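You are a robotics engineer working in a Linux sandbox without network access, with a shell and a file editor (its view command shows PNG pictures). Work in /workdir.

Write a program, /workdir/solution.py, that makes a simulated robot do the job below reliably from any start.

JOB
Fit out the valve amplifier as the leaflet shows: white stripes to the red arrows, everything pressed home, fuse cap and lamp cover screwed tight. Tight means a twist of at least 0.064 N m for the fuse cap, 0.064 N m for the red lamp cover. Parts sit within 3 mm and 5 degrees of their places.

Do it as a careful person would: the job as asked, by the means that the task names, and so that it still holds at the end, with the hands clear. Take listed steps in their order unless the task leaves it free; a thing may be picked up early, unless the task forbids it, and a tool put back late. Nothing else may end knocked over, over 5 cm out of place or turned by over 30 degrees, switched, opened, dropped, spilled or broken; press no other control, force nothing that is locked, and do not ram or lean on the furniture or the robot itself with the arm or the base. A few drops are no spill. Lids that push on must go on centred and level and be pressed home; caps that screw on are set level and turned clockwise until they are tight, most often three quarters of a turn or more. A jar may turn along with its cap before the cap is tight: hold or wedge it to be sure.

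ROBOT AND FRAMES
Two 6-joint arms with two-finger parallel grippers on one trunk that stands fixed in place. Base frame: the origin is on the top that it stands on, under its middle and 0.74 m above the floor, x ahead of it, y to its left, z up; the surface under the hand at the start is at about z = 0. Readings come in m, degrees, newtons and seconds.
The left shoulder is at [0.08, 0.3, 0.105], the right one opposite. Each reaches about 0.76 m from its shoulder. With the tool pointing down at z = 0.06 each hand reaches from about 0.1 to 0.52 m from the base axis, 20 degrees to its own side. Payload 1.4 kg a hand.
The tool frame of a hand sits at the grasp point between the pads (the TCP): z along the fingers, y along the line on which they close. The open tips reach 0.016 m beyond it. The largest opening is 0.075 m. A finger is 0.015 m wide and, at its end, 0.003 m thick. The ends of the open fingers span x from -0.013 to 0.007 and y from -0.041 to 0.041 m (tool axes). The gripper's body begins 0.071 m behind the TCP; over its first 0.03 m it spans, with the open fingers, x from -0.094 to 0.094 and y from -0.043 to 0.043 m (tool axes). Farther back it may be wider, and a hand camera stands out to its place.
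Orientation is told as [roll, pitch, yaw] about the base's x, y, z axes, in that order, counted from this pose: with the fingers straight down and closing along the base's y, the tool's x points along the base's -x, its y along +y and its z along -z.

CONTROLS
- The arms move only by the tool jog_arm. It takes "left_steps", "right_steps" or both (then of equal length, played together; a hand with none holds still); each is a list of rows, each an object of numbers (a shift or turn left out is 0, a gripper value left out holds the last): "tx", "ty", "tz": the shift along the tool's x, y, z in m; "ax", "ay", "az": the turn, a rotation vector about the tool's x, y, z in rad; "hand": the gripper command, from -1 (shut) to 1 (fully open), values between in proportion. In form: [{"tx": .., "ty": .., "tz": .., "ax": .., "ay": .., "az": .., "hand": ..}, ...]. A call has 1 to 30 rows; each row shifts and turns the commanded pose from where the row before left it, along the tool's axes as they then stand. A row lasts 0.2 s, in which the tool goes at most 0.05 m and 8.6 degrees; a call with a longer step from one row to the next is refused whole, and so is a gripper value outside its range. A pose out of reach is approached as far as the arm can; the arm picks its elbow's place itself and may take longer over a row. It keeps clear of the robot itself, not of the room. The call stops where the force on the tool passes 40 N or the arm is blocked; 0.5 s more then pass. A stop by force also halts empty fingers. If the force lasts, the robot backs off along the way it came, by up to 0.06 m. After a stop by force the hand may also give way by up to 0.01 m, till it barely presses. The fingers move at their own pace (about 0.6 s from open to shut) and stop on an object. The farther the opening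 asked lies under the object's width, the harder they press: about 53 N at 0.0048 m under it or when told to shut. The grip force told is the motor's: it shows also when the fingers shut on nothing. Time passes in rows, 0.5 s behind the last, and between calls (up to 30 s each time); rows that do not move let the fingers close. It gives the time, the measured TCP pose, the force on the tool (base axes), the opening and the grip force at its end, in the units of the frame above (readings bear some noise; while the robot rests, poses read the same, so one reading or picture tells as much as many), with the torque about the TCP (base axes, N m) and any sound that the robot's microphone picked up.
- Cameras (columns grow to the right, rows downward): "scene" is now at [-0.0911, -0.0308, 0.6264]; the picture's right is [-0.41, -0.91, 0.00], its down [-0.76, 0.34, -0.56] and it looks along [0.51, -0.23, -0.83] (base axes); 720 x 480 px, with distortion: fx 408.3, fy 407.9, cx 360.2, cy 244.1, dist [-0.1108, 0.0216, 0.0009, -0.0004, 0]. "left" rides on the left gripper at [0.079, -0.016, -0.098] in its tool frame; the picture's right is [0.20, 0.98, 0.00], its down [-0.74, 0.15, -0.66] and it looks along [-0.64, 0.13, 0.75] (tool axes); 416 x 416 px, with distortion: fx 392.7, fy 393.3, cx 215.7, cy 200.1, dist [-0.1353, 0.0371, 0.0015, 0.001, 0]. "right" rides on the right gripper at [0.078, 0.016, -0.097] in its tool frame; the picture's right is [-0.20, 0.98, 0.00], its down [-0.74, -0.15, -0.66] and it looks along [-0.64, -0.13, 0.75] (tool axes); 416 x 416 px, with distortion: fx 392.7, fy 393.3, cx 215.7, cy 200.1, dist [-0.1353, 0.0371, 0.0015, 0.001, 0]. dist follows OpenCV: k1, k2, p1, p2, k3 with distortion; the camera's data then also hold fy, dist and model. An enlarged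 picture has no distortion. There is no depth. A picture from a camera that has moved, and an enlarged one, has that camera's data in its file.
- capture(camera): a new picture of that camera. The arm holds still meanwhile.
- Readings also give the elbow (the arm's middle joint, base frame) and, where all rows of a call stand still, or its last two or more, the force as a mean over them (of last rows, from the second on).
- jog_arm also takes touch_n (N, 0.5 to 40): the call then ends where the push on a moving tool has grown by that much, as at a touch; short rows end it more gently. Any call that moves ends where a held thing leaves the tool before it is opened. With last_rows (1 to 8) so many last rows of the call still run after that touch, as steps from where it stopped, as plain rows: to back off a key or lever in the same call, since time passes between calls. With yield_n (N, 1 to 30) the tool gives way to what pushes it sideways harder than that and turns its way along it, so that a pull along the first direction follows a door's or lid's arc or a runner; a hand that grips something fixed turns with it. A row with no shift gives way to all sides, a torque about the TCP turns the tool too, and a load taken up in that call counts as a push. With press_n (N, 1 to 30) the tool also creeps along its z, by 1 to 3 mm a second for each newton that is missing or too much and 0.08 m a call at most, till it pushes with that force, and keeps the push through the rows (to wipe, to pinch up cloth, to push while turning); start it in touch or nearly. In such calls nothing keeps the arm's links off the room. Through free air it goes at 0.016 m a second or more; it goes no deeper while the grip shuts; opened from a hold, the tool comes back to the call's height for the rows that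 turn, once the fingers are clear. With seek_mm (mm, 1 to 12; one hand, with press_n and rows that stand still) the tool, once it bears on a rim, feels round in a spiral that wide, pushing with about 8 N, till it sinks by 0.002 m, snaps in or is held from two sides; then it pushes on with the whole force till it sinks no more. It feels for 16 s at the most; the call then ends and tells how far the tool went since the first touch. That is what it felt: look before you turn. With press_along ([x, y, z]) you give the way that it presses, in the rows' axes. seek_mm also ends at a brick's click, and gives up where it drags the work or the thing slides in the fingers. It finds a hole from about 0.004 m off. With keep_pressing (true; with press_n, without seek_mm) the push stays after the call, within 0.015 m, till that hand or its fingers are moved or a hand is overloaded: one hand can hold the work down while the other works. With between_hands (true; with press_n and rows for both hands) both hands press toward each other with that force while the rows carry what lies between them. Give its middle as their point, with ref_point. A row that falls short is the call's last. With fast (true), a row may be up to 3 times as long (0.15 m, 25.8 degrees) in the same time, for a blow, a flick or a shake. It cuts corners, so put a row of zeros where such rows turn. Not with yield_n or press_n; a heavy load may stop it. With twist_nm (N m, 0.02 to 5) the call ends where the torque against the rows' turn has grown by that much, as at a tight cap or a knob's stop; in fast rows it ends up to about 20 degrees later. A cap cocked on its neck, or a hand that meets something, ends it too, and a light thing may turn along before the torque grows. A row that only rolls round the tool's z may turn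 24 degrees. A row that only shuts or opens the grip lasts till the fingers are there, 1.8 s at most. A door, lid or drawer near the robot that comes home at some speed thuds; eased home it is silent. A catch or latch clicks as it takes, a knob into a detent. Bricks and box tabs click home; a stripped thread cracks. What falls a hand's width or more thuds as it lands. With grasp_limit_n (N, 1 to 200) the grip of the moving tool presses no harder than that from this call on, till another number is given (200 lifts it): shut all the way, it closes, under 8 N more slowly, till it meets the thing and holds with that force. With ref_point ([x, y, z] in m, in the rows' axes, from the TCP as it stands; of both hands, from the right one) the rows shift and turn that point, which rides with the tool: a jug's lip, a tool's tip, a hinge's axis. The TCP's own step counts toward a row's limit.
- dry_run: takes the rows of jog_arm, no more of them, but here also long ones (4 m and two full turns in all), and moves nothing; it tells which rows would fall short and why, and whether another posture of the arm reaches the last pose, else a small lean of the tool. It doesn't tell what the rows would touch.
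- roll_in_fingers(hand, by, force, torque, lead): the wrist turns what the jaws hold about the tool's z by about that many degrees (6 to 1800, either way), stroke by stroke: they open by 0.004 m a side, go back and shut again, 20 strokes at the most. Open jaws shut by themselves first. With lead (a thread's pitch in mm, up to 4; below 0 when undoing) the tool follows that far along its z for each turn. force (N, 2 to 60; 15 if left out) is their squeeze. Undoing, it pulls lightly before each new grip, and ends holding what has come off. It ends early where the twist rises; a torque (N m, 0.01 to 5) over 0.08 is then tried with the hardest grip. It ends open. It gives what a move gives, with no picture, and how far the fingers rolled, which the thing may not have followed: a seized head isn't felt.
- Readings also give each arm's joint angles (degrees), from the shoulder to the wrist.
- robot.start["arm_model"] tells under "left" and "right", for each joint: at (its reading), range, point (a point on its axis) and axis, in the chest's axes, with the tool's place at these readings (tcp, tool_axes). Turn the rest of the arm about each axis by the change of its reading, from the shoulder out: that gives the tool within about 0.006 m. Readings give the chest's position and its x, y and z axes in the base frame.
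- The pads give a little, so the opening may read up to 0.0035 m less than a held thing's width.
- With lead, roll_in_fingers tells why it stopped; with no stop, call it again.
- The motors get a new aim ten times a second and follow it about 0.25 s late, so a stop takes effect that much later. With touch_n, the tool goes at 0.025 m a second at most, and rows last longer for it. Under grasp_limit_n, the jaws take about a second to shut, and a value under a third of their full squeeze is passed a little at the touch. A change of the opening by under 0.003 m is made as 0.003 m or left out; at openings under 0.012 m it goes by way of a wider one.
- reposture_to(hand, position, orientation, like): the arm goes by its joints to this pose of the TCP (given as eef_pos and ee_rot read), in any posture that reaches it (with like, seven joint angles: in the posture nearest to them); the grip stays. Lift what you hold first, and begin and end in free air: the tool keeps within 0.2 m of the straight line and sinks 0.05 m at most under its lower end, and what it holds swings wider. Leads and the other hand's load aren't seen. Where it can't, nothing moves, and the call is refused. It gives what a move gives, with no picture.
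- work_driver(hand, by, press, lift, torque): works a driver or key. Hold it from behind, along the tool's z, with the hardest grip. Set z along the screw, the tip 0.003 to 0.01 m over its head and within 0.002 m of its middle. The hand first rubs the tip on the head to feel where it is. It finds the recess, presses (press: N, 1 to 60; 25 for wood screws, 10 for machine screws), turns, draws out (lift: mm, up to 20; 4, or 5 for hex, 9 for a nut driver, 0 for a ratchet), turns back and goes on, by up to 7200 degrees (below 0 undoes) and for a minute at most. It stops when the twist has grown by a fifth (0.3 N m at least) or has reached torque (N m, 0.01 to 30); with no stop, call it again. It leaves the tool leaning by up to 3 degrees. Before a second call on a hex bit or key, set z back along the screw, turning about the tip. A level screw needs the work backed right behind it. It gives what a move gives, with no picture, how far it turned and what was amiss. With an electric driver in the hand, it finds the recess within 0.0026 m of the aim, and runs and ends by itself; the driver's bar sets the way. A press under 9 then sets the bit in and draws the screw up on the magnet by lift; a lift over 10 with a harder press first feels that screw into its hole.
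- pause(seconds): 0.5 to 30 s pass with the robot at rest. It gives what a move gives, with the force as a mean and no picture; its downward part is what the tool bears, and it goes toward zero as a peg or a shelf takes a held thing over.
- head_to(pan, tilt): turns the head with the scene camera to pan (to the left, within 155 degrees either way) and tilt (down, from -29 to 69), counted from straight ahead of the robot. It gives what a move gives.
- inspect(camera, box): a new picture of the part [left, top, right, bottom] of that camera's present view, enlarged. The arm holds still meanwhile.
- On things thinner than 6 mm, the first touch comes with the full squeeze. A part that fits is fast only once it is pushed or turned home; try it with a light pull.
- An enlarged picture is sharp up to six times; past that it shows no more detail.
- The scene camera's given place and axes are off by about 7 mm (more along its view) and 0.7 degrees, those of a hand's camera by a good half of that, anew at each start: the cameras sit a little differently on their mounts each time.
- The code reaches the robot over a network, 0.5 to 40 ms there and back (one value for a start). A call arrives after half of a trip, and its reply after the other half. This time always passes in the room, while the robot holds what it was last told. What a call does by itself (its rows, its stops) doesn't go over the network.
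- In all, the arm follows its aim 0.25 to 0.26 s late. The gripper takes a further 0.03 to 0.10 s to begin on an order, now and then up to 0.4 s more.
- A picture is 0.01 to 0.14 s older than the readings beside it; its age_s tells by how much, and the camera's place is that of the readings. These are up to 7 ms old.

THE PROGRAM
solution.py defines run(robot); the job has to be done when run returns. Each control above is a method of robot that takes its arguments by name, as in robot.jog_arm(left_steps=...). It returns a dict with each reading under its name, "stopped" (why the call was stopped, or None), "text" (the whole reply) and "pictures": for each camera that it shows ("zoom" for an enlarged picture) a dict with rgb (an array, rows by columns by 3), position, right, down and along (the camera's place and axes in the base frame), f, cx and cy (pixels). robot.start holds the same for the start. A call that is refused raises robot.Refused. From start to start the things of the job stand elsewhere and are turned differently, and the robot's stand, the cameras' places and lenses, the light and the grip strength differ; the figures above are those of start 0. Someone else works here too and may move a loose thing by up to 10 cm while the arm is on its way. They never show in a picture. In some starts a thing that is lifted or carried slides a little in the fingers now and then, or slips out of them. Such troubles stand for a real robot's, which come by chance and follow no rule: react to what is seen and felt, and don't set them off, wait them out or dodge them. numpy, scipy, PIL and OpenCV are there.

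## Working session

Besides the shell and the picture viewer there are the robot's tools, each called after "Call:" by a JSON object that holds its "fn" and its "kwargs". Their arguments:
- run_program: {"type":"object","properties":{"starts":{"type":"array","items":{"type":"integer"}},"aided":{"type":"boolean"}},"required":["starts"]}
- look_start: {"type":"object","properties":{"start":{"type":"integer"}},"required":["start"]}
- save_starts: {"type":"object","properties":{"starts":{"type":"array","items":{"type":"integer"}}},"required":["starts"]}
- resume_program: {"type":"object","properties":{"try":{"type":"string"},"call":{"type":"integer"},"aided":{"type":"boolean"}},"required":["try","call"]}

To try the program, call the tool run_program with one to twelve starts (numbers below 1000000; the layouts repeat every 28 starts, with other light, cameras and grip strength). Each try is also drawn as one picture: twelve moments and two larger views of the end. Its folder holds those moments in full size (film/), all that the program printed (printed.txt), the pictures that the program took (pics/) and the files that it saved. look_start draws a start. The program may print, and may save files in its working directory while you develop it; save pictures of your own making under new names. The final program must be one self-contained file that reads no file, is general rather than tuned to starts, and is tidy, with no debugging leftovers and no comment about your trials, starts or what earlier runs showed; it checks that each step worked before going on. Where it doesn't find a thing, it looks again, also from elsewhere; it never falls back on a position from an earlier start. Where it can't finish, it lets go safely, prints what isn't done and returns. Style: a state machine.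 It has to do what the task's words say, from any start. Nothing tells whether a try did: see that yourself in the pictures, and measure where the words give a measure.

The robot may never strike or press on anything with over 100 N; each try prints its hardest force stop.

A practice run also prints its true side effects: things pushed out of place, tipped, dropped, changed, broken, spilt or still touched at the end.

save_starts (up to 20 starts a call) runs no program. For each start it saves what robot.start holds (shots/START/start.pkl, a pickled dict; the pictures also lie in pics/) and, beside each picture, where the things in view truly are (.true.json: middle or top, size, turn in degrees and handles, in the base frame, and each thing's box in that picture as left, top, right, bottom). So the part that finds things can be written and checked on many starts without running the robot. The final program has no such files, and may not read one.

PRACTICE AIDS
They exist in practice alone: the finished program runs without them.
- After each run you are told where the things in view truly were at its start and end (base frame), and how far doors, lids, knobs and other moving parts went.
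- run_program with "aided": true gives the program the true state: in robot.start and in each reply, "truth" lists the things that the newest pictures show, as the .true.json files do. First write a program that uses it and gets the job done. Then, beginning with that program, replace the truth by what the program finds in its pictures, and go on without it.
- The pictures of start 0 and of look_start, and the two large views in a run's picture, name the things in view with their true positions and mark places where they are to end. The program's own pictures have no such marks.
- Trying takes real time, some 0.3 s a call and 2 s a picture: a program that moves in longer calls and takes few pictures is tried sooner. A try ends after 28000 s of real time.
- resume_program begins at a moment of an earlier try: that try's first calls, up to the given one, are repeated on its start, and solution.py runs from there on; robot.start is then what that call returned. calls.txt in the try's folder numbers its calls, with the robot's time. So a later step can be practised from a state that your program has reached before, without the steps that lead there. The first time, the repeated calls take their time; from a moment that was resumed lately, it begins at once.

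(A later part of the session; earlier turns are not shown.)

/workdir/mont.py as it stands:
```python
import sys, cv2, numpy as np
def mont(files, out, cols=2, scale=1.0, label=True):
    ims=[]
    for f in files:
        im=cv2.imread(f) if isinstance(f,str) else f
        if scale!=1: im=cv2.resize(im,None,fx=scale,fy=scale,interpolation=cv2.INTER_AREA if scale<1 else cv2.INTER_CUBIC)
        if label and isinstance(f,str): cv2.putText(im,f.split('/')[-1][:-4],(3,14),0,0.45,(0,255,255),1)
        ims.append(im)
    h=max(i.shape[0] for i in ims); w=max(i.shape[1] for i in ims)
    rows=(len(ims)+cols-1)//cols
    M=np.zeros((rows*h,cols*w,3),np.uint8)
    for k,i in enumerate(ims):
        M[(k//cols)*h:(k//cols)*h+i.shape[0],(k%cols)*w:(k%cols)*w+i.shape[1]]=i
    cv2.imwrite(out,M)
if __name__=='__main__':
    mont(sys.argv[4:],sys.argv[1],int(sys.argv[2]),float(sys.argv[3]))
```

```bash
cd /workdir; cat src/60_vision.py
```

```text
# ----------------------------------------------------------------------------
# Finding the parts in pictures
# ----------------------------------------------------------------------------

PALETTE = {
    "mat": [(40, 56, 79), (30, 43, 62), (58, 82, 116)],
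    "dim": [(23, 31, 42), (14, 20, 28)],
    "wood": [(132, 112, 84), (85, 71, 52), (170, 146, 110)],
    "blue": [(37, 62, 115), (19, 35, 72), (55, 92, 170), (85, 118, 190)],
    "black": [(22, 22, 24), (10, 10, 11), (33, 34, 36), (30, 27, 23)],
    "brown": [(84, 54, 42), (52, 33, 25), (115, 76, 58)],
    "red": [(110, 36, 35), (62, 14, 14), (150, 55, 53), (92, 22, 22)],
    "cloth": [(114, 56, 54), (70, 33, 32)],
    "cream": [(125, 122, 112), (88, 86, 78), (185, 181, 168)],
    "metal": [(98, 100, 105), (150, 153, 160), (215, 218, 228)],
    "smoke": [(51, 56, 62), (62, 62, 64)],
    "brass": [(44, 43, 21), (95, 65, 20)],
}
BLENDS = {"grey": ("black", "smoke", "metal"), "inside": ("black", "smoke"), "dark": ("red", "black", "brown"),
          "pale": ("cream", "metal"), "steel": ("cream", "metal", "smoke"), "glass": ("dim", "wood"),
          "ground": ("mat", "dim", "wood")}
COLOURS = list(PALETTE) + list(BLENDS)
VIEW_STEP, FACE_SAMPLES, EDGE_SAMPLES = 10 * DEG, 110, 130
LEAST_MATCH, DOUBTFUL = 0.2, 0.7
END_ON = np.cos(27 * DEG)


def colour_place(rgb):
    """Coordinates in which shading moves a colour little."""
    log = np.log(np.asarray(rgb, np.float32) + 8)
    return np.stack([log[..., 0] - log[..., 1], log[..., 2] - log[..., 1], 0.25 * log.mean(-1)], -1) / 0.06


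@functools.cache
def colour_table():
    """For each colour of 64 steps a channel, how much it is of each named colour (0 to 255)."""
    places = colour_place(np.indices((64, 64, 64)).reshape(3, -1).T * 4 + 2)
    misses = np.array([np.min([np.sum((places - shade) ** 2, 1) for shade in colour_place(shades)], 0) for shades in PALETTE.values()])
    shares = np.exp((misses.min(0) - misses) / (2 + misses.min(0)))
    shares = dict(zip(PALETTE, shares / shares.sum(0)))
    return np.array([255 * sum(shares[name] for name in BLENDS.get(colour, [colour])) for colour in COLOURS]).astype(np.uint8)


def white_balance(picture, site, screens):
    """Gains that give the mat its own colour, or None where too little of it shows."""
    pixels = np.stack(np.meshgrid(*[np.linspace(4, size - 5, 30) for size in picture.size]), -1).reshape(-1, 2)
    places = picture.on_level(pixels, 0.001)
    bare = (picture.rays(pixels)[:, 2] < 0) & on_mat(site, places) & ~screens.hide(picture.frame[:3, 3], places)
    colours = sample(cv2.blur(picture.rgb, (7, 7)), pixels[bare]).astype(float)
    blueness = colour_place(colours) @ (-1, 1, 0)
    colours = colours[(blueness > 5) & (blueness < 14)]
    return np.divide(PALETTE["mat"][0], np.median(colours, axis=0)) if len(colours) > 60 else None


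class Sight:
    """A picture sorted by colour, with the known things that stand in its way."""

    def __init__(self, picture, gains, screens):
        self.picture, self.screens = picture, screens
        self.rgb = cv2.GaussianBlur(picture.rgb * np.float32(gains), (0, 0), 0.7)
        steps = np.minimum(self.rgb, 255).astype(np.int32) >> 2
        self.shares = colour_table()[:, steps @ (4096, 64, 1)].reshape(-1, picture.size[0])
        self.tones = np.sqrt(self.rgb)

    @property
    def eye(self):
        return self.picture.frame[:3, 3]

    def layer(self, colour):
        height = self.picture.size[1]
        return self.shares[COLOURS.index(colour) * height:][:height]

    def share(self, pixels, colours):
        """How much the pixels are of these colours, which are given by their numbers."""
        inside = np.clip(pixels, 0, self.picture.size - 1)
        inside[..., 1] += colours * self.picture.size[1]
        return sample(self.shares, inside) / np.float32(255)

    def sees(self, points):
        return self.picture.holds(self.picture.project(points), 2) & ~self.screens.hide(self.eye, points)

    def edge_scores(self, points, outward, colours, width):
        """How clearly a colour ends at these points."""
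        step = outward * max(width, 1.3 * self.picture.scale_at(points.reshape(-1, 3)[0]))
        inner, outer = self.picture.project(points - step), self.picture.project(points + step)
        contrast = np.linalg.norm(sample(self.tones, inner) - sample(self.tones, outer), axis=-1)
        inner_share = self.share(inner, colours)
        return 0.5 * (inner_share - self.share(outer, colours)) + 0.5 * np.tanh(contrast / 2.5) * (0.4 + 0.6 * inner_share)


@functools.cache
def part_view(kind, step):
    """Samples of a part as seen from its +x side, at so many steps from its axis.

    Each row holds a point, the outward way there and the colour's number; first come samples of faces, then of edges.
    """
    cell = kind.length / 200
    rings = []
    for (z0, r0, _), (z1, r1, colour) in zip(kind.look, kind.look[1:]):
        if colour is None and z1 < z0:
            continue
        count = 2 + int(np.hypot(z1 - z0, r1 - r0) * MM / cell * 1.5)
        rings += [(z * MM, r * MM, COLOURS.index(colour) if colour else -1) for z, r in np.linspace((z0, r0), (z1, r1), count)]
    z, radius, colours = np.array(rings).T[..., None]
    around = np.linspace(0, 2 * np.pi, int(10 * kind.radius / cell))
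    table = np.stack(np.broadcast_arrays(radius * np.cos(around), radius * np.sin(around), z, colours), -1).reshape(-1, 4)
    axes = axis_turn(1, step * VIEW_STEP)
    seen = table[:, :3] @ axes
    order = np.argsort(seen[:, 2] - (table[:, 3] == COLOURS.index("glass")), kind="stable")
    cells = np.round((seen[order, :2] - seen[:, :2].min(0)) / cell).astype(int) + 6
    index = np.full(cells.max(0) + 7, -1)
    index[cells[:, 0], cells[:, 1]] = order
    labels = np.where(index < 0, -2, table[index, 3])
    faces, edges = [], []
    for colour in np.unique(labels[labels >= 0]):
        patch = cv2.medianBlur((labels == colour).astype(np.uint8), 3)
        rim = (patch > cv2.erode(patch, np.ones((3, 3)))) & (labels == colour)
        rim &= cv2.dilate((labels == -1).astype(np.uint8), np.ones((5, 5))) == 0
        slope = unit(-np.stack(np.gradient(cv2.GaussianBlur(patch.astype(np.float32), (0, 0), 2)), -1)) @ axes.T[:2]
        faces.append(np.insert(table[index[labels == colour]], [3, 3, 3], 0, axis=1))
        edges.append(np.column_stack([table[index[rim], :3] + 0.4 * cell * slope[rim], slope[rim], table[index[rim], 3]]))
    chance, faces, edges = np.random.default_rng(step), np.concatenate(faces), np.concatenate(edges)
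    return np.concatenate([chance.choice(rows, count, replace=len(rows) < count)
                           for rows, count in ((faces, FACE_SAMPLES), (edges if len(edges) else faces, EDGE_SAMPLES))])


def agreement(sight, kind, feet, axes, width, alike=True):
    """How well poses of a part agree with a picture, and how much of each shows; poses that are alike share one view."""
    toward = unit(sight.eye - feet - axes * kind.length / 2)
    side = unit(np.cross(axes, toward))
    steps = np.round(np.arccos(np.clip(np.sum(toward * axes, -1), -1, 1)) / VIEW_STEP).astype(int)
    view = np.array([part_view(kind, step) for step in (steps[:1] if alike else steps)])
    turns = np.stack([np.cross(side, axes), side, axes], -2)
    points, colours = feet[:, None] + view[..., :3] @ turns, view[..., 6]
    faces, edges = np.s_[:, :FACE_SAMPLES], np.s_[:, FACE_SAMPLES:]
    shows = sight.sees(points[:len(view)])
    face_scores = (1.5 * sight.share(sight.picture.project(points[faces]), colours[faces]) - 0.5) * shows[faces]
    edge_scores = sight.edge_scores(points[edges], view[edges][..., 3:6] @ turns, colours[edges], width) * shows[edges]
    return 0.4 * face_scores.mean(1) + 0.6 * edge_scores.mean(1), 0.4 * shows[faces].mean(1) + 0.6 * shows[edges].mean(1)


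def climb(score, spread, rounds=7, count=70):
    """The offsets that score best, by drawing ever closer round the best so far; the score is also told how close."""
    chance, best, scatter = np.random.default_rng(0), np.zeros(len(spread)), np.diag(spread)
    for turn in range(rounds):
        draws = chance.normal(size=(count // 2, len(best))) @ scatter
        draws = best + np.concatenate([0 * draws[:1], draws, -draws])
        leaders = draws[np.argsort(-score(draws, 0.6 ** turn))[:count // 8]]
        best = leaders.mean(0)
        scatter = np.linalg.cholesky(0.6 * np.atleast_2d(np.cov(leaders.T)) + np.diag(np.square(spread)) * (0.45 * 0.6 ** turn) ** 2).T
    return best


def fit_part(sights, kind, poses, spread, reach, rounds=7):
    """The best foot and axis among those that a function makes of offsets."""
    def score(offsets, closeness):
        feet, axes = poses(offsets)
        stray = 0.002 * np.sum((offsets / spread) ** 2, 1)
        return sum(agreement(sight, kind, feet, axes, reach * closeness)[0] for sight in sights) - stray

    feet, axes = poses(climb(score, spread, rounds)[None])
    return feet[0], axes[0]


def fit_resting(sights, bench, kind, foot, axis, reach):
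    """Fits a part that stands or lies about there."""
    middle = foot + axis * kind.length / 2
    if abs(axis[2]) > 0.8:
        def poses(offsets):
            return foot + np.pad(offsets, ((0, 0), (0, 1))), np.tile(axis, (len(offsets), 1))
        return fit_part(sights, kind, poses, [reach, reach], reach / 2)

    def poses(offsets):
        return bench.laid(kind, middle + offsets * (1, 1, 0), heading(axis) + offsets[:, 2])
    return fit_part(sights, kind, poses, [reach, reach, 2.5 * reach / kind.length], reach / 2)


def bare_share(sight, bench, part):
    """The share of a part's outline beyond which the ground shows, of that where it should; the deck has no colour to tell by."""
    pixels = sight.picture.project(part.corners())
    if pixels.min() < -2000:
        return 0.0
    outline = pixels[ConvexHull(pixels).vertices]
    lengths = np.cumsum(np.linalg.norm(outline - np.roll(outline, 1, 0), axis=1))
    outline = np.column_stack([np.interp(np.arange(40) / 40 * lengths[-1], lengths, row, period=lengths[-1]) for row in outline.T])
    outline += unit(outline - pixels.mean(0)) * 0.004 / sight.picture.scale_at(part.middle)
    places = bench.ground(sight, outline)
    shares = np.maximum(sight.share(outline, COLOURS.index("ground")), places[:, 2] > DECK_Z)[sight.sees(places) & bench.is_open(places)]
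    return (shares.sum() + 2) / (len(shares) + 6)


def quality_of(sight, bench, part):
    """How surely a picture shows this part: it has to match, to be mostly in view and to stand out from the ground."""
    score, shown = agreement(sight, part.kind, part.frame[None, :3, 3], part.frame[None, :3, 2], 0.0008)
    return float(score[0] / max(shown[0], 0.8) * np.clip((bare_share(sight, bench, part) - 0.2) / 0.55, 0, 1))


def spots(sight, bench, kind):
    """Pixels round which a picture has the kind's mark colour in front of open ground, outside of the known parts."""
    picture, layer = sight.picture, sight.layer(kind.mark[0]).astype(np.float32)
    for outline in (picture.project(part.corners()) for part in bench.parts if part.sure):
        if outline.min() > -2000:
            cv2.fillConvexPoly(layer, cv2.convexHull(np.round(outline).astype(np.int32)), 0)
    level = picture.on_level(picture.size / 2, kind.radius)[0]
    size = max(3, int(0.8 * min(kind.radius, 0.011) / min(picture.scale_at(level), 0.002)) | 1)
    patches = cv2.GaussianBlur(layer, (0, 0), size / 2.5) + cv2.GaussianBlur(layer, (0, 0), size) / 2
    rows, columns = np.nonzero((patches == cv2.dilate(patches, np.ones((2 * size + 1, 2 * size + 1)))) & (patches > 140))
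    pixels = np.column_stack([columns, rows]).astype(float)
    pixels = pixels[picture.holds(pixels, 1.5 * size)]
    if not len(pixels):
        return pixels
    places = bench.ground(sight, pixels)
    ring = circle(16) @ picture.frame[:3, :3].T
    around = picture.project(places[:, None] + ring * (kind.radius + min(kind.length / 2, 0.018)))
    bare = (sight.share(around, COLOURS.index("ground")).mean(1) > 0.15) | (places[:, 2] > DECK_Z) & (kind is not FUSE)
    inside = on_mat(bench.site, picture.on_level(pixels, kind.radius))
    return pixels[(picture.rays(pixels)[:, 2] < 0) & inside & sight.sees(places) & bare]


def likelihood(kind, feet, axes):
    """A penalty for ways of resting that a part would hardly come to."""
    upright, lying = axes[..., 2] > 0.8, abs(axes[..., 2]) <= 0.8
    if kind.stripe:
        usual = lying | upright & (feet[..., 2] > 0.004)
    else:
        usual = upright if kind in STANDERS else lying
    return np.where(usual, 0.0, -0.12)


def explain(sight, bench, kind, pixel, solids):
    """The poses of a part that best explain a spot of its mark colour, best first."""
    mark, level = kind.mark[1] * MM, circle(24)
    tops = np.array([DECK_Z] if bench.ground(sight, pixel[None])[0, 2] > DECK_Z else [0.0, TRAY_TOP, RACK_TOP])
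    places = np.concatenate([sight.picture.on_level(pixel, kind.radius + top) for top in tops])
    misfits = abs(bench.level_at(places) - tops)
    places = places[misfits == misfits.min()]
    slides = (-0.026, -0.013, 0, 0.013, 0.026) if kind in (SHIELD, CAPACITOR) else (0,)
    middles = np.concatenate([place + level * (kind.length / 2 - mark + slide) for place in places for slide in slides])
    feet, axes = bench.laid(kind, middles, np.resize(heading(level), len(middles)))
    for upright in (True, False) if kind in (SHIELD, KNOB, CAPACITOR, CAP) else (True,):
        for height in (mark - kind.length / 4, mark, mark + kind.length / 4):
            ground = bench.stood(kind, sight.picture.on_level(pixel, tops[0] + height)[0])[0][2]
            foot, axis = bench.stood(kind, sight.picture.on_level(pixel, ground + height)[0], upright)
            feet, axes = np.vstack([feet, foot]), np.vstack([axes, axis])
    scores, shown = agreement(sight, kind, feet, axes, 0.25 * kind.radius, alike=False)
    cores = feet[:, None] + axes[:, None] * np.array([0.35, 0.5, 0.8])[:, None] * kind.length
    scores += likelihood(kind, feet, axes)
    scores[(gaps(solids, cores, 0.4 * kind.radius, floor=False) < 0) | (shown < 0.4)] = -1
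    fits = []
    while len(fits) < 3 and scores.max() > max([0.2] + [0.6 * part.quality for part in fits]):
        best = np.argmax(scores)
        foot, axis = fit_resting([sight], bench, kind, feet[best], axes[best], 0.3 * kind.radius + 0.001)
        fits.append(Part(kind, resting_frame(foot, axis)))
        fits[-1].quality = quality_of(sight, bench, fits[-1]) + likelihood(kind, foot, axis)
        scores[axes @ axes[best] > 0.8] = -1
    fits.sort(key=lambda part: -part.quality)
    return [part for part in fits if part.quality > max(LEAST_MATCH, 0.8 * fits[0].quality)]


def overlap(first, second):
    cores = first.point(np.array([0.2, 0.5, 0.8]) * first.kind.length)
    return gaps(second.solids(), cores, 0.5 * first.kind.radius, floor=False) < 0


def find_parts(sights, bench, kinds):
    """Parts of these kinds that show and do not overlap, best first."""
    solids, found = bench.fixtures() + [solid for part in bench.parts if part.sure for solid in part.solids()], []
    for kind in kinds:
        seeds = [(sight, pixel) for sight in sights for pixel in spots(sight, bench, kind)]
        for sight, pixel in sorted(seeds, key=lambda seed: np.max(abs(seed[1] / seed[0].picture.size - 0.5))):
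            sure = [solid for part in found if part.quality > part.kind.least + 0.05 for solid in part.solids()]
            ray = np.linspace(*bench.ground(sight, pixel[None]), *sight.picture.on_level(pixel, 0.1), 30)
            for part in explain(sight, bench, kind, pixel, solids) if gaps(sure, ray, 0.002, floor=False) > 0 else ():
                part.quality = min(refit(sight, bench, part, 0.1 * kind.radius + 0.0012), 2.2 * part.quality)
                if part.quality > DOUBTFUL * kind.least:
                    found.append(part)
                if part.sure:
                    break
    kept = []
    for part in sorted(found, key=lambda part: -part.quality / part.kind.least * part.kind.length ** 0.3):
        if not any(overlap(part, other) or overlap(other, part) for other in kept):
            kept.append(part)
    return kept


def study(sight, part):
    """Learns what a picture tells of a valve's stripe or of a shield's closed end."""
    if part.kind.stripe:
        find_stripe(sight, part)
    if part.kind is SHIELD and not part.oriented:
        find_closed_end(sight, part)


def find_stripe(sight, part):
    """Turns a valve's frame to its stripe, or to where that can still be; returns whether it shows."""
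    ring, step = circle(len(STRIPE_ANGLES)) @ part.frame[:3, :3].T, STRIPE_ANGLES[1]
    points = part.point(np.linspace(*part.kind.stripe, 9) * MM)[:, None] + 0.0143 * ring
    shows = sight.sees(points)
    if part.kind is CAPACITOR:
        shows &= ~Screens([part.solids()[1].corners()]).hide(sight.eye, points)
    facing = np.where(shows.sum(0) >= 4, ring @ unit(sight.eye - points.mean((0, 1))), 0.0)
    white = sample(sight.rgb, sight.picture.project(points)).min(-1)
    ridges = np.ma.median(np.ma.array(white - np.maximum(np.roll(white, 4, 1), np.roll(white, -4, 1)), mask=~shows), 0).filled(0)
    ridges = np.where(facing > 0.25, ridges, 0.0)
    best = np.argmax(ridges)
    found = ridges[best] > 30
    if found:
        offsets = np.arange(-4, 5)
        weights = np.maximum(ridges.take(best + offsets, mode="wrap") - ridges[best] / 3, 0)
        turn, part.stripe_seen = best + offsets @ weights / weights.sum(), True
        part.no_stripe[:] = False
    else:
        bare = facing > 0.45
        part.no_stripe = bare if np.all(part.no_stripe | bare) else part.no_stripe | bare
        turn = 0
        if part.no_stripe[0]:
            apart = abs(wrap(STRIPE_ANGLES[:, None] - STRIPE_ANGLES[part.no_stripe])).min(1)
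            turn, part.stripe_seen = np.argmax(apart), False
            part.no_stripe = np.roll(part.no_stripe, -turn)
    part.frame = part.frame @ spun(turn * step)
    return found


def find_closed_end(sight, part):
    """Puts a shield the right way round if its nearer end shows: the closed one has a small hole."""
    facing = unit(sight.eye - part.middle) @ part.frame[:3, 2]
    face = part.frame @ pose(place=(0, 0, SHIELD.length * (facing > 0)))
    if abs(facing) < 0.35 or not sight.sees(apply(face, 0.011 * circle(8) + 0.001 * np.sign(facing) * UP)).all():
        return
    centres = level_grid((-0.008, 0.008), (-0.008, 0.008), 0.0, 0.0007).reshape(-1, 1, 3)
    rings = [sample(sight.tones, sight.picture.project(apply(face, centres + radius * circle(20)))) for radius in (0.0038, 0.0061, 0.0087, 0.011)]
    inner, rim, outer = np.linalg.norm(np.diff(rings, axis=0), axis=-1)
    hole = np.percentile(rim - np.maximum(inner, outer), 35, axis=1).max()
    if not 0.2 < hole < 0.5:
        if (hole > 0.3) != (facing > 0):
            part.move_to(part.point(SHIELD.length), -part.frame[:3, 2])
        part.oriented = True


def rack_holes(sight, rack, reach=0.024):
    """The holes of the rack that show within a reach of where they are expected, and their pixels."""
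    picture, step = sight.picture, 0.0008
    grid = level_grid((-0.14, 0.14), (-0.08, 0.08), RACK_TOP, step)
    red = sample(sight.rgb[..., 0], picture.project(apply(rack, grid))) + 1
    wood = cv2.morphologyEx(red, cv2.MORPH_CLOSE, cv2.getStructuringElement(cv2.MORPH_ELLIPSE, (37, 37)))
    drawing = pattern(0.0145, step, 1, [(0, 0, 0.0105, 0)])
    match = cv2.matchTemplate(np.pad(np.clip(red / wood, 0.65, 0.9), len(drawing) // 2, mode="edge"), drawing, cv2.TM_CCOEFF_NORMED)
    holes, pixels = [], []
    for hole in np.insert(RACK_HOLES, 2, RACK_TOP, axis=1):
        score, cell = peak_of(np.where(np.linalg.norm(grid - hole, axis=-1) < reach + 0.003, match, -1)) or (0, np.zeros(2))
        centre = grid[0, 0] + np.append(cell, 0) * step
        rim = picture.project(apply(rack, centre + 0.011 * circle(12)))
        if score > 0.9 and np.linalg.norm(centre - hole) < reach and picture.holds(rim, 0).all():
            holes.append(hole)
            pixels.append(picture.project(apply(rack, centre)))
    return np.reshape(holes, (-1, 3)), np.reshape(pixels, (-1, 2))


def find_fuse(sights, bench):
    """The fuse where it stands in one of the tray's stands, or None."""
    found = []
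    for foot, sight in itertools.product(apply(bench.tray, np.insert(FUSE_STANDS, 2, TRAY_TOP, axis=1)), sights):
        if sight.sees(foot + 0.025 * UP):
            fuse = Part(FUSE, pose(place=foot))
            fuse.quality = refit(sight, bench, fuse)
            found.append(fuse)
    return max((fuse for fuse in found if fuse.quality > DOUBTFUL * FUSE.least), key=lambda fuse: fuse.quality, default=None)


def fit_outline(sights, frame, corners_for, colour):
    """Shifts and turns a flat-standing thing until its outline, which depends on the eye, meets the pictures."""
    shares = np.linspace(0.06, 0.94, 24)[:, None, None]

    def score(offsets, closeness):
        frames = frame @ pose(axis_turn(2, offsets[:, 2]), offsets * (1, 1, 0))
        total = 0
        for sight in sights:
            starts, ends, outward = corners_for(apply(inverse(frame), sight.eye))
            points = apply(frames, (starts + shares * (ends - starts)).reshape(-1, 3))
            shows = sight.sees(points[0])
            if shows.any():
                ways = np.tile(outward, (len(shares), 1))[shows] @ frame[:3, :3].T
                total = total + sight.edge_scores(points[:, shows], ways, COLOURS.index(colour), 0.02 * closeness).sum(1)
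        return total - 0.01 * np.sum(offsets ** 2, 1)

    return frame @ flat_pose(*climb(score, [0.018, 0.018, 3 * DEG], 9))


def board_outline(half, top):
    def corners_for(eye):
        outward = np.array([(1, 0, 0), (0, 1, 0), (-1, 0, 0), (0, -1, 0)])
        middles, sideways = outward * (*half, 0), np.cross(UP, outward) * (*half, 0)
        middles[:, 2] = np.where(np.sum((eye - middles) * outward, 1) > 0, 0, top)
        return middles - sideways, middles + sideways, outward
    return corners_for


def leaflet_outline(eye):
    rise = axis_turn(1, LEAFLET_LEAN)[:, 2]
    left, right = np.array([0, LEAFLET_HALF, 0]), np.array([0, -LEAFLET_HALF, 0])
    top = rise * LEAFLET_HEIGHT
    return (np.array([left, right, left, left + top]), np.array([left + top, right + top, right, right + top]),
            np.array([(0, 1, 0), (0, -1, 0), -rise, rise]))
```

```bash
cd /workdir; sed -n 985,1003p runs/040_start37/log.txt | cut -c1-240; echo ...; sed -n 1145,1335p runs/040_start37/log.txt | grep -v "hover miss\|push \|twist" | cut -c1-200
```

```text
2300 approach cpu 1.2 
2306    settled in 5.1 s [-2.6 -0.  -0.6]
2307    take w 15.1 miss [-1.1  0.2 -0.7] F [0.  1.5 1.8] toolz [ 19.6 -53.1 -82.4] lean 60
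2308    inhand #236 q 0.92 reg 0 stripe 0 d [-0.1 -1.  -2.1] [0.1 0.2 0. ] foot [-128.6  -11.2   34.5] 
2308 grasp cpu 0.4 
2313 carry cpu 0.5 -> stand [-66.  -45.   55.5] toolz [ 85.8  -0.6 -51.4]
2313    inhand #237 q 0.88 reg 0 stripe 0 d [-0.2  0.2 -0.5] [-0.1 -0.4  0. ] foot [-71.8 -41.7  70.8] 
2314    inhand #238 q 0.89 reg 0 stripe 0 d [ 0.1 -0.2  0.1] [ 0.  -0.1 -0. ] foot [-71.8 -42.2  70.1] 
2315    inhand #239 q 0.88 reg 0 stripe 0 d [ 0.1 -0.  -0.2] [ 0. -0. -0.] foot [-70.6 -42.8  70.8] 
2320    ! jog_arm right hand out of reach, approached as far as the arm can: row 2 (row 2: the arm would meet the robot's body; short by 0.003 m and 0.0 degrees)
2320      rows [[48, -59, 160, 29, 130, 30]]
2321 TROUBLE in set_down : a pose is out of the right arm's reach
2322    ! jog_arm right hand out of reach, approached as far as the arm can: row 1 (row 1: the arm would meet the robot's body; short by 0.006 m and 0.0 degrees)
2322      rows [[57, -60, 157, 40, 137, 40]]
2323 TROUBLE in recover : a pose is out of the right arm's reach
2325 recover cpu 0.0 
2325 search cpu 0.0 [] unseen 381
2325 choose cpu 0.0 
2328 check_chassis cpu 0.2 
...
2624 TROUBLE in insert : the cream knob does not go in
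2626 recover cpu 0.0 
2632 carry cpu 0.9 -> stand [-235.7 -348.3    0. ] toolz [ -8.1 -10.9 -99.1]
2632    inhand #269 q 0.91 reg 0 stripe 0 d [ 1.2 -0.   1.1] [ 0.  -0.2 -0. ] foot [-234.9 -346.4   21.1] 
2636 set_down cpu 0.3 
2636 choose cpu 0.0 
2640 check_chassis cpu 0.1 
2640 choose cpu 4.5 === cream knob at [  78.3 -386.6   10.6] stands 1 may_seat 1 cost 0.7 right
2647    check #270 q 0.48 moved [ 0.9  0.8 -2.8] stripe 0 or 1 
2651    check #271 q 0.28 moved [0. 0. 0.] stripe 0 or 1 
2651 TROUBLE in approach : the cream knob does not show from above the hold
2651 recover cpu 0.0 
2651 search cpu 0.0 [] unseen 381
2651 choose cpu 4.6 === cream knob at [ 133.8 -415.     6.7] stands 1 may_seat 1 cost 0.6 right
2657    check #272 q 0.65 moved [0.6 1.8 0.7] stripe 0 or 1 
2659    check #273 q 0.82 moved [ 0.7 -1.1 -2.1] stripe 0 or 1 
2659    level -3.2 -> [ 0.  -0.   2.5]
2659 approach cpu 0.8 
2666    settled in 5.5 s [-0.2 -0.  -1.1]
2667    take w 18.4 miss [ 0.1 -0.4 -0.5] F [-2.5  1.1  0.7] toolz [  6.6 -27.  -96. ] lean 16
2668    inhand #274 q 0.89 reg 0 stripe 0 d [-0.4  1.5  0.6] [ 0.  -0.1 -0. ] foot [ 132.  -408.6   30.5] 
2668 grasp cpu 0.4 
2672 carry cpu 0.4 -> SEAT [-63.5  98.   59. ] toolz [ 24.3 -13.5 -96.1]
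2672    inhand #275 q 0.87 reg 30 stripe 0 d [ 0.6 -0.3 -0.7] [ 0.  -0.1 -0. ] foot [-64.3  97.6  82.3] 
2672    holder [-63.2  97.1  55.5] d [ 0.3 -0.9  0. ]
2683    slide [-0.7 -0.7  0. ] -> False foot [-62.8  96.9  69.4] aim [-63.2  97.1  59. ]
2683    inhand #276 q 0.88 reg 27 stripe 0 d [-0.8  1.9 -0.3] [ 0.  -0.1 -0. ] foot [-60.3  96.5  68.6] 
2683    holder [-63.   97.3  55.5] d [0.2 0.2 0. ]
2693    slide [ 0.7  0.7 -0. ] -> False foot [-62.1  97.1  68. ] aim [-63.   97.3  59. ]
2693    inhand #277 q 0.86 reg 26 stripe 0 d [ 0.5 -1.7  1.2] [-0.  -0.2  0. ] foot [-63.6  97.4  68.5] 
2693    holder [-63.   97.3  55.5] d [0. 0. 0.]
2704    slide [-0.7 -0.7  0. ] -> False foot [-64.6  98.5  70.2] aim [-63.9  98.2  59. ]
2704    inhand #278 q 0.89 reg 26 stripe 0 d [-0.3  1.5 -1.3] [ 0.1 -0.1 -0. ] foot [-63.1  97.9  68.5] 
2704    holder [-63.   97.3  55.5] d [0. 0. 0.]
2716    slide [ 0.7  0.7 -0. ] -> False foot [-62.7  96.4  65.5] aim [-62.   96.4  59. ]
2716    inhand #279 q 0.90 reg 26 stripe 0 d [ 0.1 -2.5  2.4] [-0.1 -0.2  0. ] foot [-64.4  98.1  67.4] 
2716    holder [-63.   97.3  55.5] d [0. 0. 0.]
2728    slide [-0.7 -0.7  0. ] -> True foot [-64.2  98.5  62. ] aim [-63.   97.3  59. ]
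2731    ! jog_arm heard: snap
2734 insert cpu 2.2 
2734    CONFIRM #280 cream knob q 0.82 d [-0.3  0.3 -0.1] tilt 0.5  
2734 confirm cpu 0.3 
2734 choose cpu 3.7 === cream knob at [-197.1  -41.5    8.7] stands 1 may_seat 1 cost 1.1 right
2740    check #281 q 0.69 moved [ 3.  -1.3  0.4] stripe 0 or 1 
2743    check #282 q 0.81 moved [-0.4  2.1  0.3] stripe 0 or 1 
2743    level 0.9 -> [-0.  -0.  -0.7]
2743 approach cpu 0.9 
2747    take w 19.1 miss [ 0.5 -0.8 -1. ] F [ 0.2 -0.2 -0.2] toolz [  -0.6    0.  -100. ] lean nan
2748    inhand #283 q 0.88 reg 0 stripe 0 d [0.3 0.4 0.4] [ 0.9 -0.7 -0. ] foot [-194.   -43.4   35. ] 
2748 grasp cpu 0.4 
2752 carry cpu 0.1 -> SEAT [-63.5  46.   59. ] toolz [  -0.6    1.6 -100. ]
2752    inhand #284 q 0.83 reg 0 stripe 0 d [ 0.  -0.1 -0.1] [ 0.3 -0.1 -0. ] foot [-61.9  43.2  80.8] 
2752    holder [-63.5  46.   55.5] d [0. 0. 0.]
2764    slide [-0.7 -0.7  0. ] -> False foot [-63.4  46.4  69.7] aim [-63.5  46.   59. ]
2764    inhand #285 q 0.87 reg 0 stripe 0 d [-0.8 -0.1 -1.2] [ 0.  -0.1 -0. ] foot [-63.6  47.2  68.5] 
2764    holder [-63.5  46.   55.5] d [0. 0. 0.]
2774    slide [ 0.7  0.7 -0. ] -> False foot [-66.   46.9  66.4] aim [-63.5  46.   59. ]
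2774    inhand #286 q 0.88 reg 0 stripe 0 d [ 1.5 -0.1  2.1] [ 0.  -0.1 -0. ] foot [-65.7  45.4  68.5] 
2774    holder [-63.5  46.   55.5] d [0. 0. 0.]
2787    slide [-0.7 -0.7  0. ] -> True foot [-65.7  46.2  61. ] aim [-64.4  46.9  59. ]
2790    ! jog_arm heard: snap
2793 insert cpu 1.3 
2793    CONFIRM #287 cream knob q 0.86 d [-3.3  0.4  0. ] tilt 0.8  
2793 confirm cpu 0.3 
2793 choose cpu 2.7 === cream knob at [  76.9 -382.7    9.6] stands 1 may_seat 1 cost 1.3 right
2800    check #288 q 0.36 moved [0. 0. 0.] stripe 0 or 1 
2800    GIVE UP cream knob [  76.9 -382.7    9.6]
2800 TROUBLE in approach : no cream knob shows where it was expected
2800 recover cpu 0.0 
2802 search cpu 0.4 [('cream knob', 1)] unseen 379
2805 search cpu 0.2 [('cream knob', 1)] unseen 365
2806 search cpu 0.2 [('cream knob', 1)] unseen 353
2808 search cpu 0.2 [('cream knob', 1)] unseen 311
2814 search cpu 0.3 [('cream knob', 1)] unseen 271
2816 search cpu 0.2 [('cream knob', 1)] unseen 263
2818 search cpu 0.3 [('cream knob', 1)] unseen 220
2820 search cpu 0.4 [('cream knob', 1)] unseen 144
2822 search cpu 0.2 [('cream knob', 1)] unseen 141
2822 search cpu 0.2 [('cream knob', 1)] unseen 99
2822 choose cpu 0.0 
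2826 check_chassis cpu 0.1 
2826 choose cpu 2.5 === cream knob at [-235.7 -348.3    8.5] stands 1 may_seat 1 cost 0.6 right
2832    check #289 q 0.83 moved [3.  3.6 2.4] stripe 0 or 1 
2832    level 2.4 -> [-0.   0.  -1.9]
2832 approach cpu 0.3 
2836    take w 19.1 miss [ 0.9  0.4 -1.1] F [-0.2  0.3 -0.4] toolz [ 11.4   3.3 -99.3] lean 8
2837    inhand #290 q 0.90 reg 0 stripe 0 d [-0.6  0.2  0.2] [0.2 1.  0. ] foot [-235.8 -346.6   31.4] 
2837 grasp cpu 0.4 
2841 carry cpu 0.5 -> SEAT [-63.5  -6.   59. ] toolz [  8.8 -12.5 -98.8]
2841    inhand #291 q 0.91 reg 7 stripe 0 d [-0.5 -0.   0.1] [0.  0.3 0. ] foot [-62.6  -7.1  82.5] 
2841    holder [-63.4  -6.5  55.5] d [ 0.  -0.5  0. ]
2850    slide [-0.9 -0.4  0. ] -> True foot [-63.3  -6.8  59.8] aim [-63.4  -6.5  59. ]
2853    ! jog_arm heard: snap
2856 insert cpu 0.4 
2856    CONFIRM #292 cream knob q 0.83 d [ 0.2 -0.  -0.5] tilt 0.3  
2856 confirm cpu 0.3 
2856 choose cpu 1.1 === cream knob at [  80.  -386.9    8.1] stands 1 may_seat 1 cost 0.7 right
2861    check #293 q 0.35 moved [0. 0. 0.] stripe 0 or 0 
2861    GIVE UP cream knob [  80.  -386.9    8.1]
2861 TROUBLE in approach : no cream knob shows where it was expected
2861 recover cpu 0.0 
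2864 search cpu 0.3 [('cream knob', 1)] unseen 131
2865 search cpu 0.2 [('cream knob', 1)] unseen 99
2865 search cpu 0.0 [('cream knob', 1)] unseen 99
2865 choose cpu 1.2 === cream knob at [  77.8 -389.5    7.9] stands 1 may_seat 1 cost 0.5 right
2868    check #294 q 0.35 moved [0. 0. 0.] stripe 0 or 0 
2868    GIVE UP cream knob [  77.8 -389.5    7.9]
2868 TROUBLE in approach : no cream knob shows where it was expected
2868 recover cpu 0.0 
2872 search cpu 0.5 [('cream knob', 1)] unseen 130
2875 search cpu 0.7 [('cream knob', 1)] unseen 101
2877 search cpu 0.2 [('cream knob', 1)] unseen 99
2877 search cpu 0.0 [('cream knob', 1)] unseen 99
2877 choose cpu 0.0 
2881 check_chassis cpu 0.1 
2881 choose cpu 1.2 === cream knob at [  78.9 -382.8    9.5] stands 1 may_seat 1 cost 1.1 right
2885    check #295 q 0.36 moved [0. 0. 0.] stripe 0 or 0 
2885    GIVE UP cream knob [  78.9 -382.8    9.5]
2885 TROUBLE in approach : no cream knob shows where it was expected
2885 recover cpu 0.0 
2887 search cpu 0.4 [('cream knob', 1)] unseen 110
2889 search cpu 0.4 [('cream knob', 1)] unseen 99
2889 search cpu 0.0 [('cream knob', 1)] unseen 99
2889 choose cpu 1.2 
2894 check_chassis cpu 0.1 
2902    rack scene n 8 True el 55 d [ 0.2 -0.3] 0.1 cam moved [0.9 0.2 1. ] [ 0.  -0.1 -0. ]
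2902 survey cpu 7.4 [('cream knob', 1)] unseen 740
2912 search cpu 0.2 [('cream knob', 1)] unseen 668
2914 search cpu 0.2 [('cream knob', 1)] unseen 609
2916 search cpu 0.2 [('cream knob', 1)] unseen 530
2918 search cpu 0.2 [('cream knob', 1)] unseen 467
2920 search cpu 0.8 [] unseen 450
2920 search cpu 0.0 [] unseen 450
2920 choose cpu 2.0 === cream knob at [  74.7 -384.1    8.5] stands 1 may_seat 1 cost 9.5 right
2924    check #296 q 0.43 moved [ 1.9  0.5 -1.3] stripe 0 or 1 
2926    check #297 q 0.34 moved [0. 0. 0.] stripe 0 or 1 
2926 TROUBLE in approach : the cream knob does not show from above the hold
2926 recover cpu 0.0 
2926 search cpu 0.0 [] unseen 408
2926 choose cpu 2.4 === cream knob at [  76.6 -383.5    7.2] stands 1 may_seat 1 cost 9.6 right
2932    check #298 q 0.38 moved [0. 0. 0.] stripe 0 or 1 
2932    GIVE UP cream knob [  76.6 -383.5    7.2]
2932 TROUBLE in approach : no cream knob shows where it was expected
2932 recover cpu 0.0 
2935 search cpu 0.2 [('cream knob', 1)] unseen 426
2936 search cpu 0.2 [('cream knob', 1)] unseen 404
2942 search cpu 0.2 [('cream knob', 1)] unseen 314
2948 search cpu 0.2 [('cream knob', 1)] unseen 291
2954 search cpu 0.2 [('cream knob', 1)] unseen 259
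2959 search cpu 0.2 [('cream knob', 1)] unseen 231
2965 search cpu 0.2 [('cream knob', 1)] unseen 197
2970 search cpu 1.2 [('cream knob', 1)] unseen 172
2973 search cpu 0.3 [('cream knob', 1)] unseen 137
2973 search cpu 0.2 [('cream knob', 1)] unseen 78
2973 choose cpu 0.0 
2977 check_chassis cpu 0.1 
2977 choose cpu 2.3 === cream knob at [  72.4 -376.6    7.9] stands 1 may_seat 1 cost 9.4 right
2982    check #299 q 0.32 moved [0. 0. 0.] stripe 0 or 0 
2982    GIVE UP cream knob [  72.4 -376.6    7.9]
2982 TROUBLE in approach : no cream knob shows where it was expected
2982 recover cpu 0.0 
2983 search cpu 0.3 [('cream knob', 1)] unseen 104
2985 search cpu 0.8 [('cream knob', 1)] unseen 76
2985 search cpu 0.0 [('cream knob', 1)] unseen 76
2985 choose cpu 0.0 
2988 finish cpu 0.0 
2988 END real 4205 cpu 361
```

```bash
cd /workdir; rm -f /tmp/a.png; python3 mont.py /tmp/a.png 3 0.55 runs/040_start37/m/{270,271,288,293,296,299}.jpg
```

```text
(no output)
```

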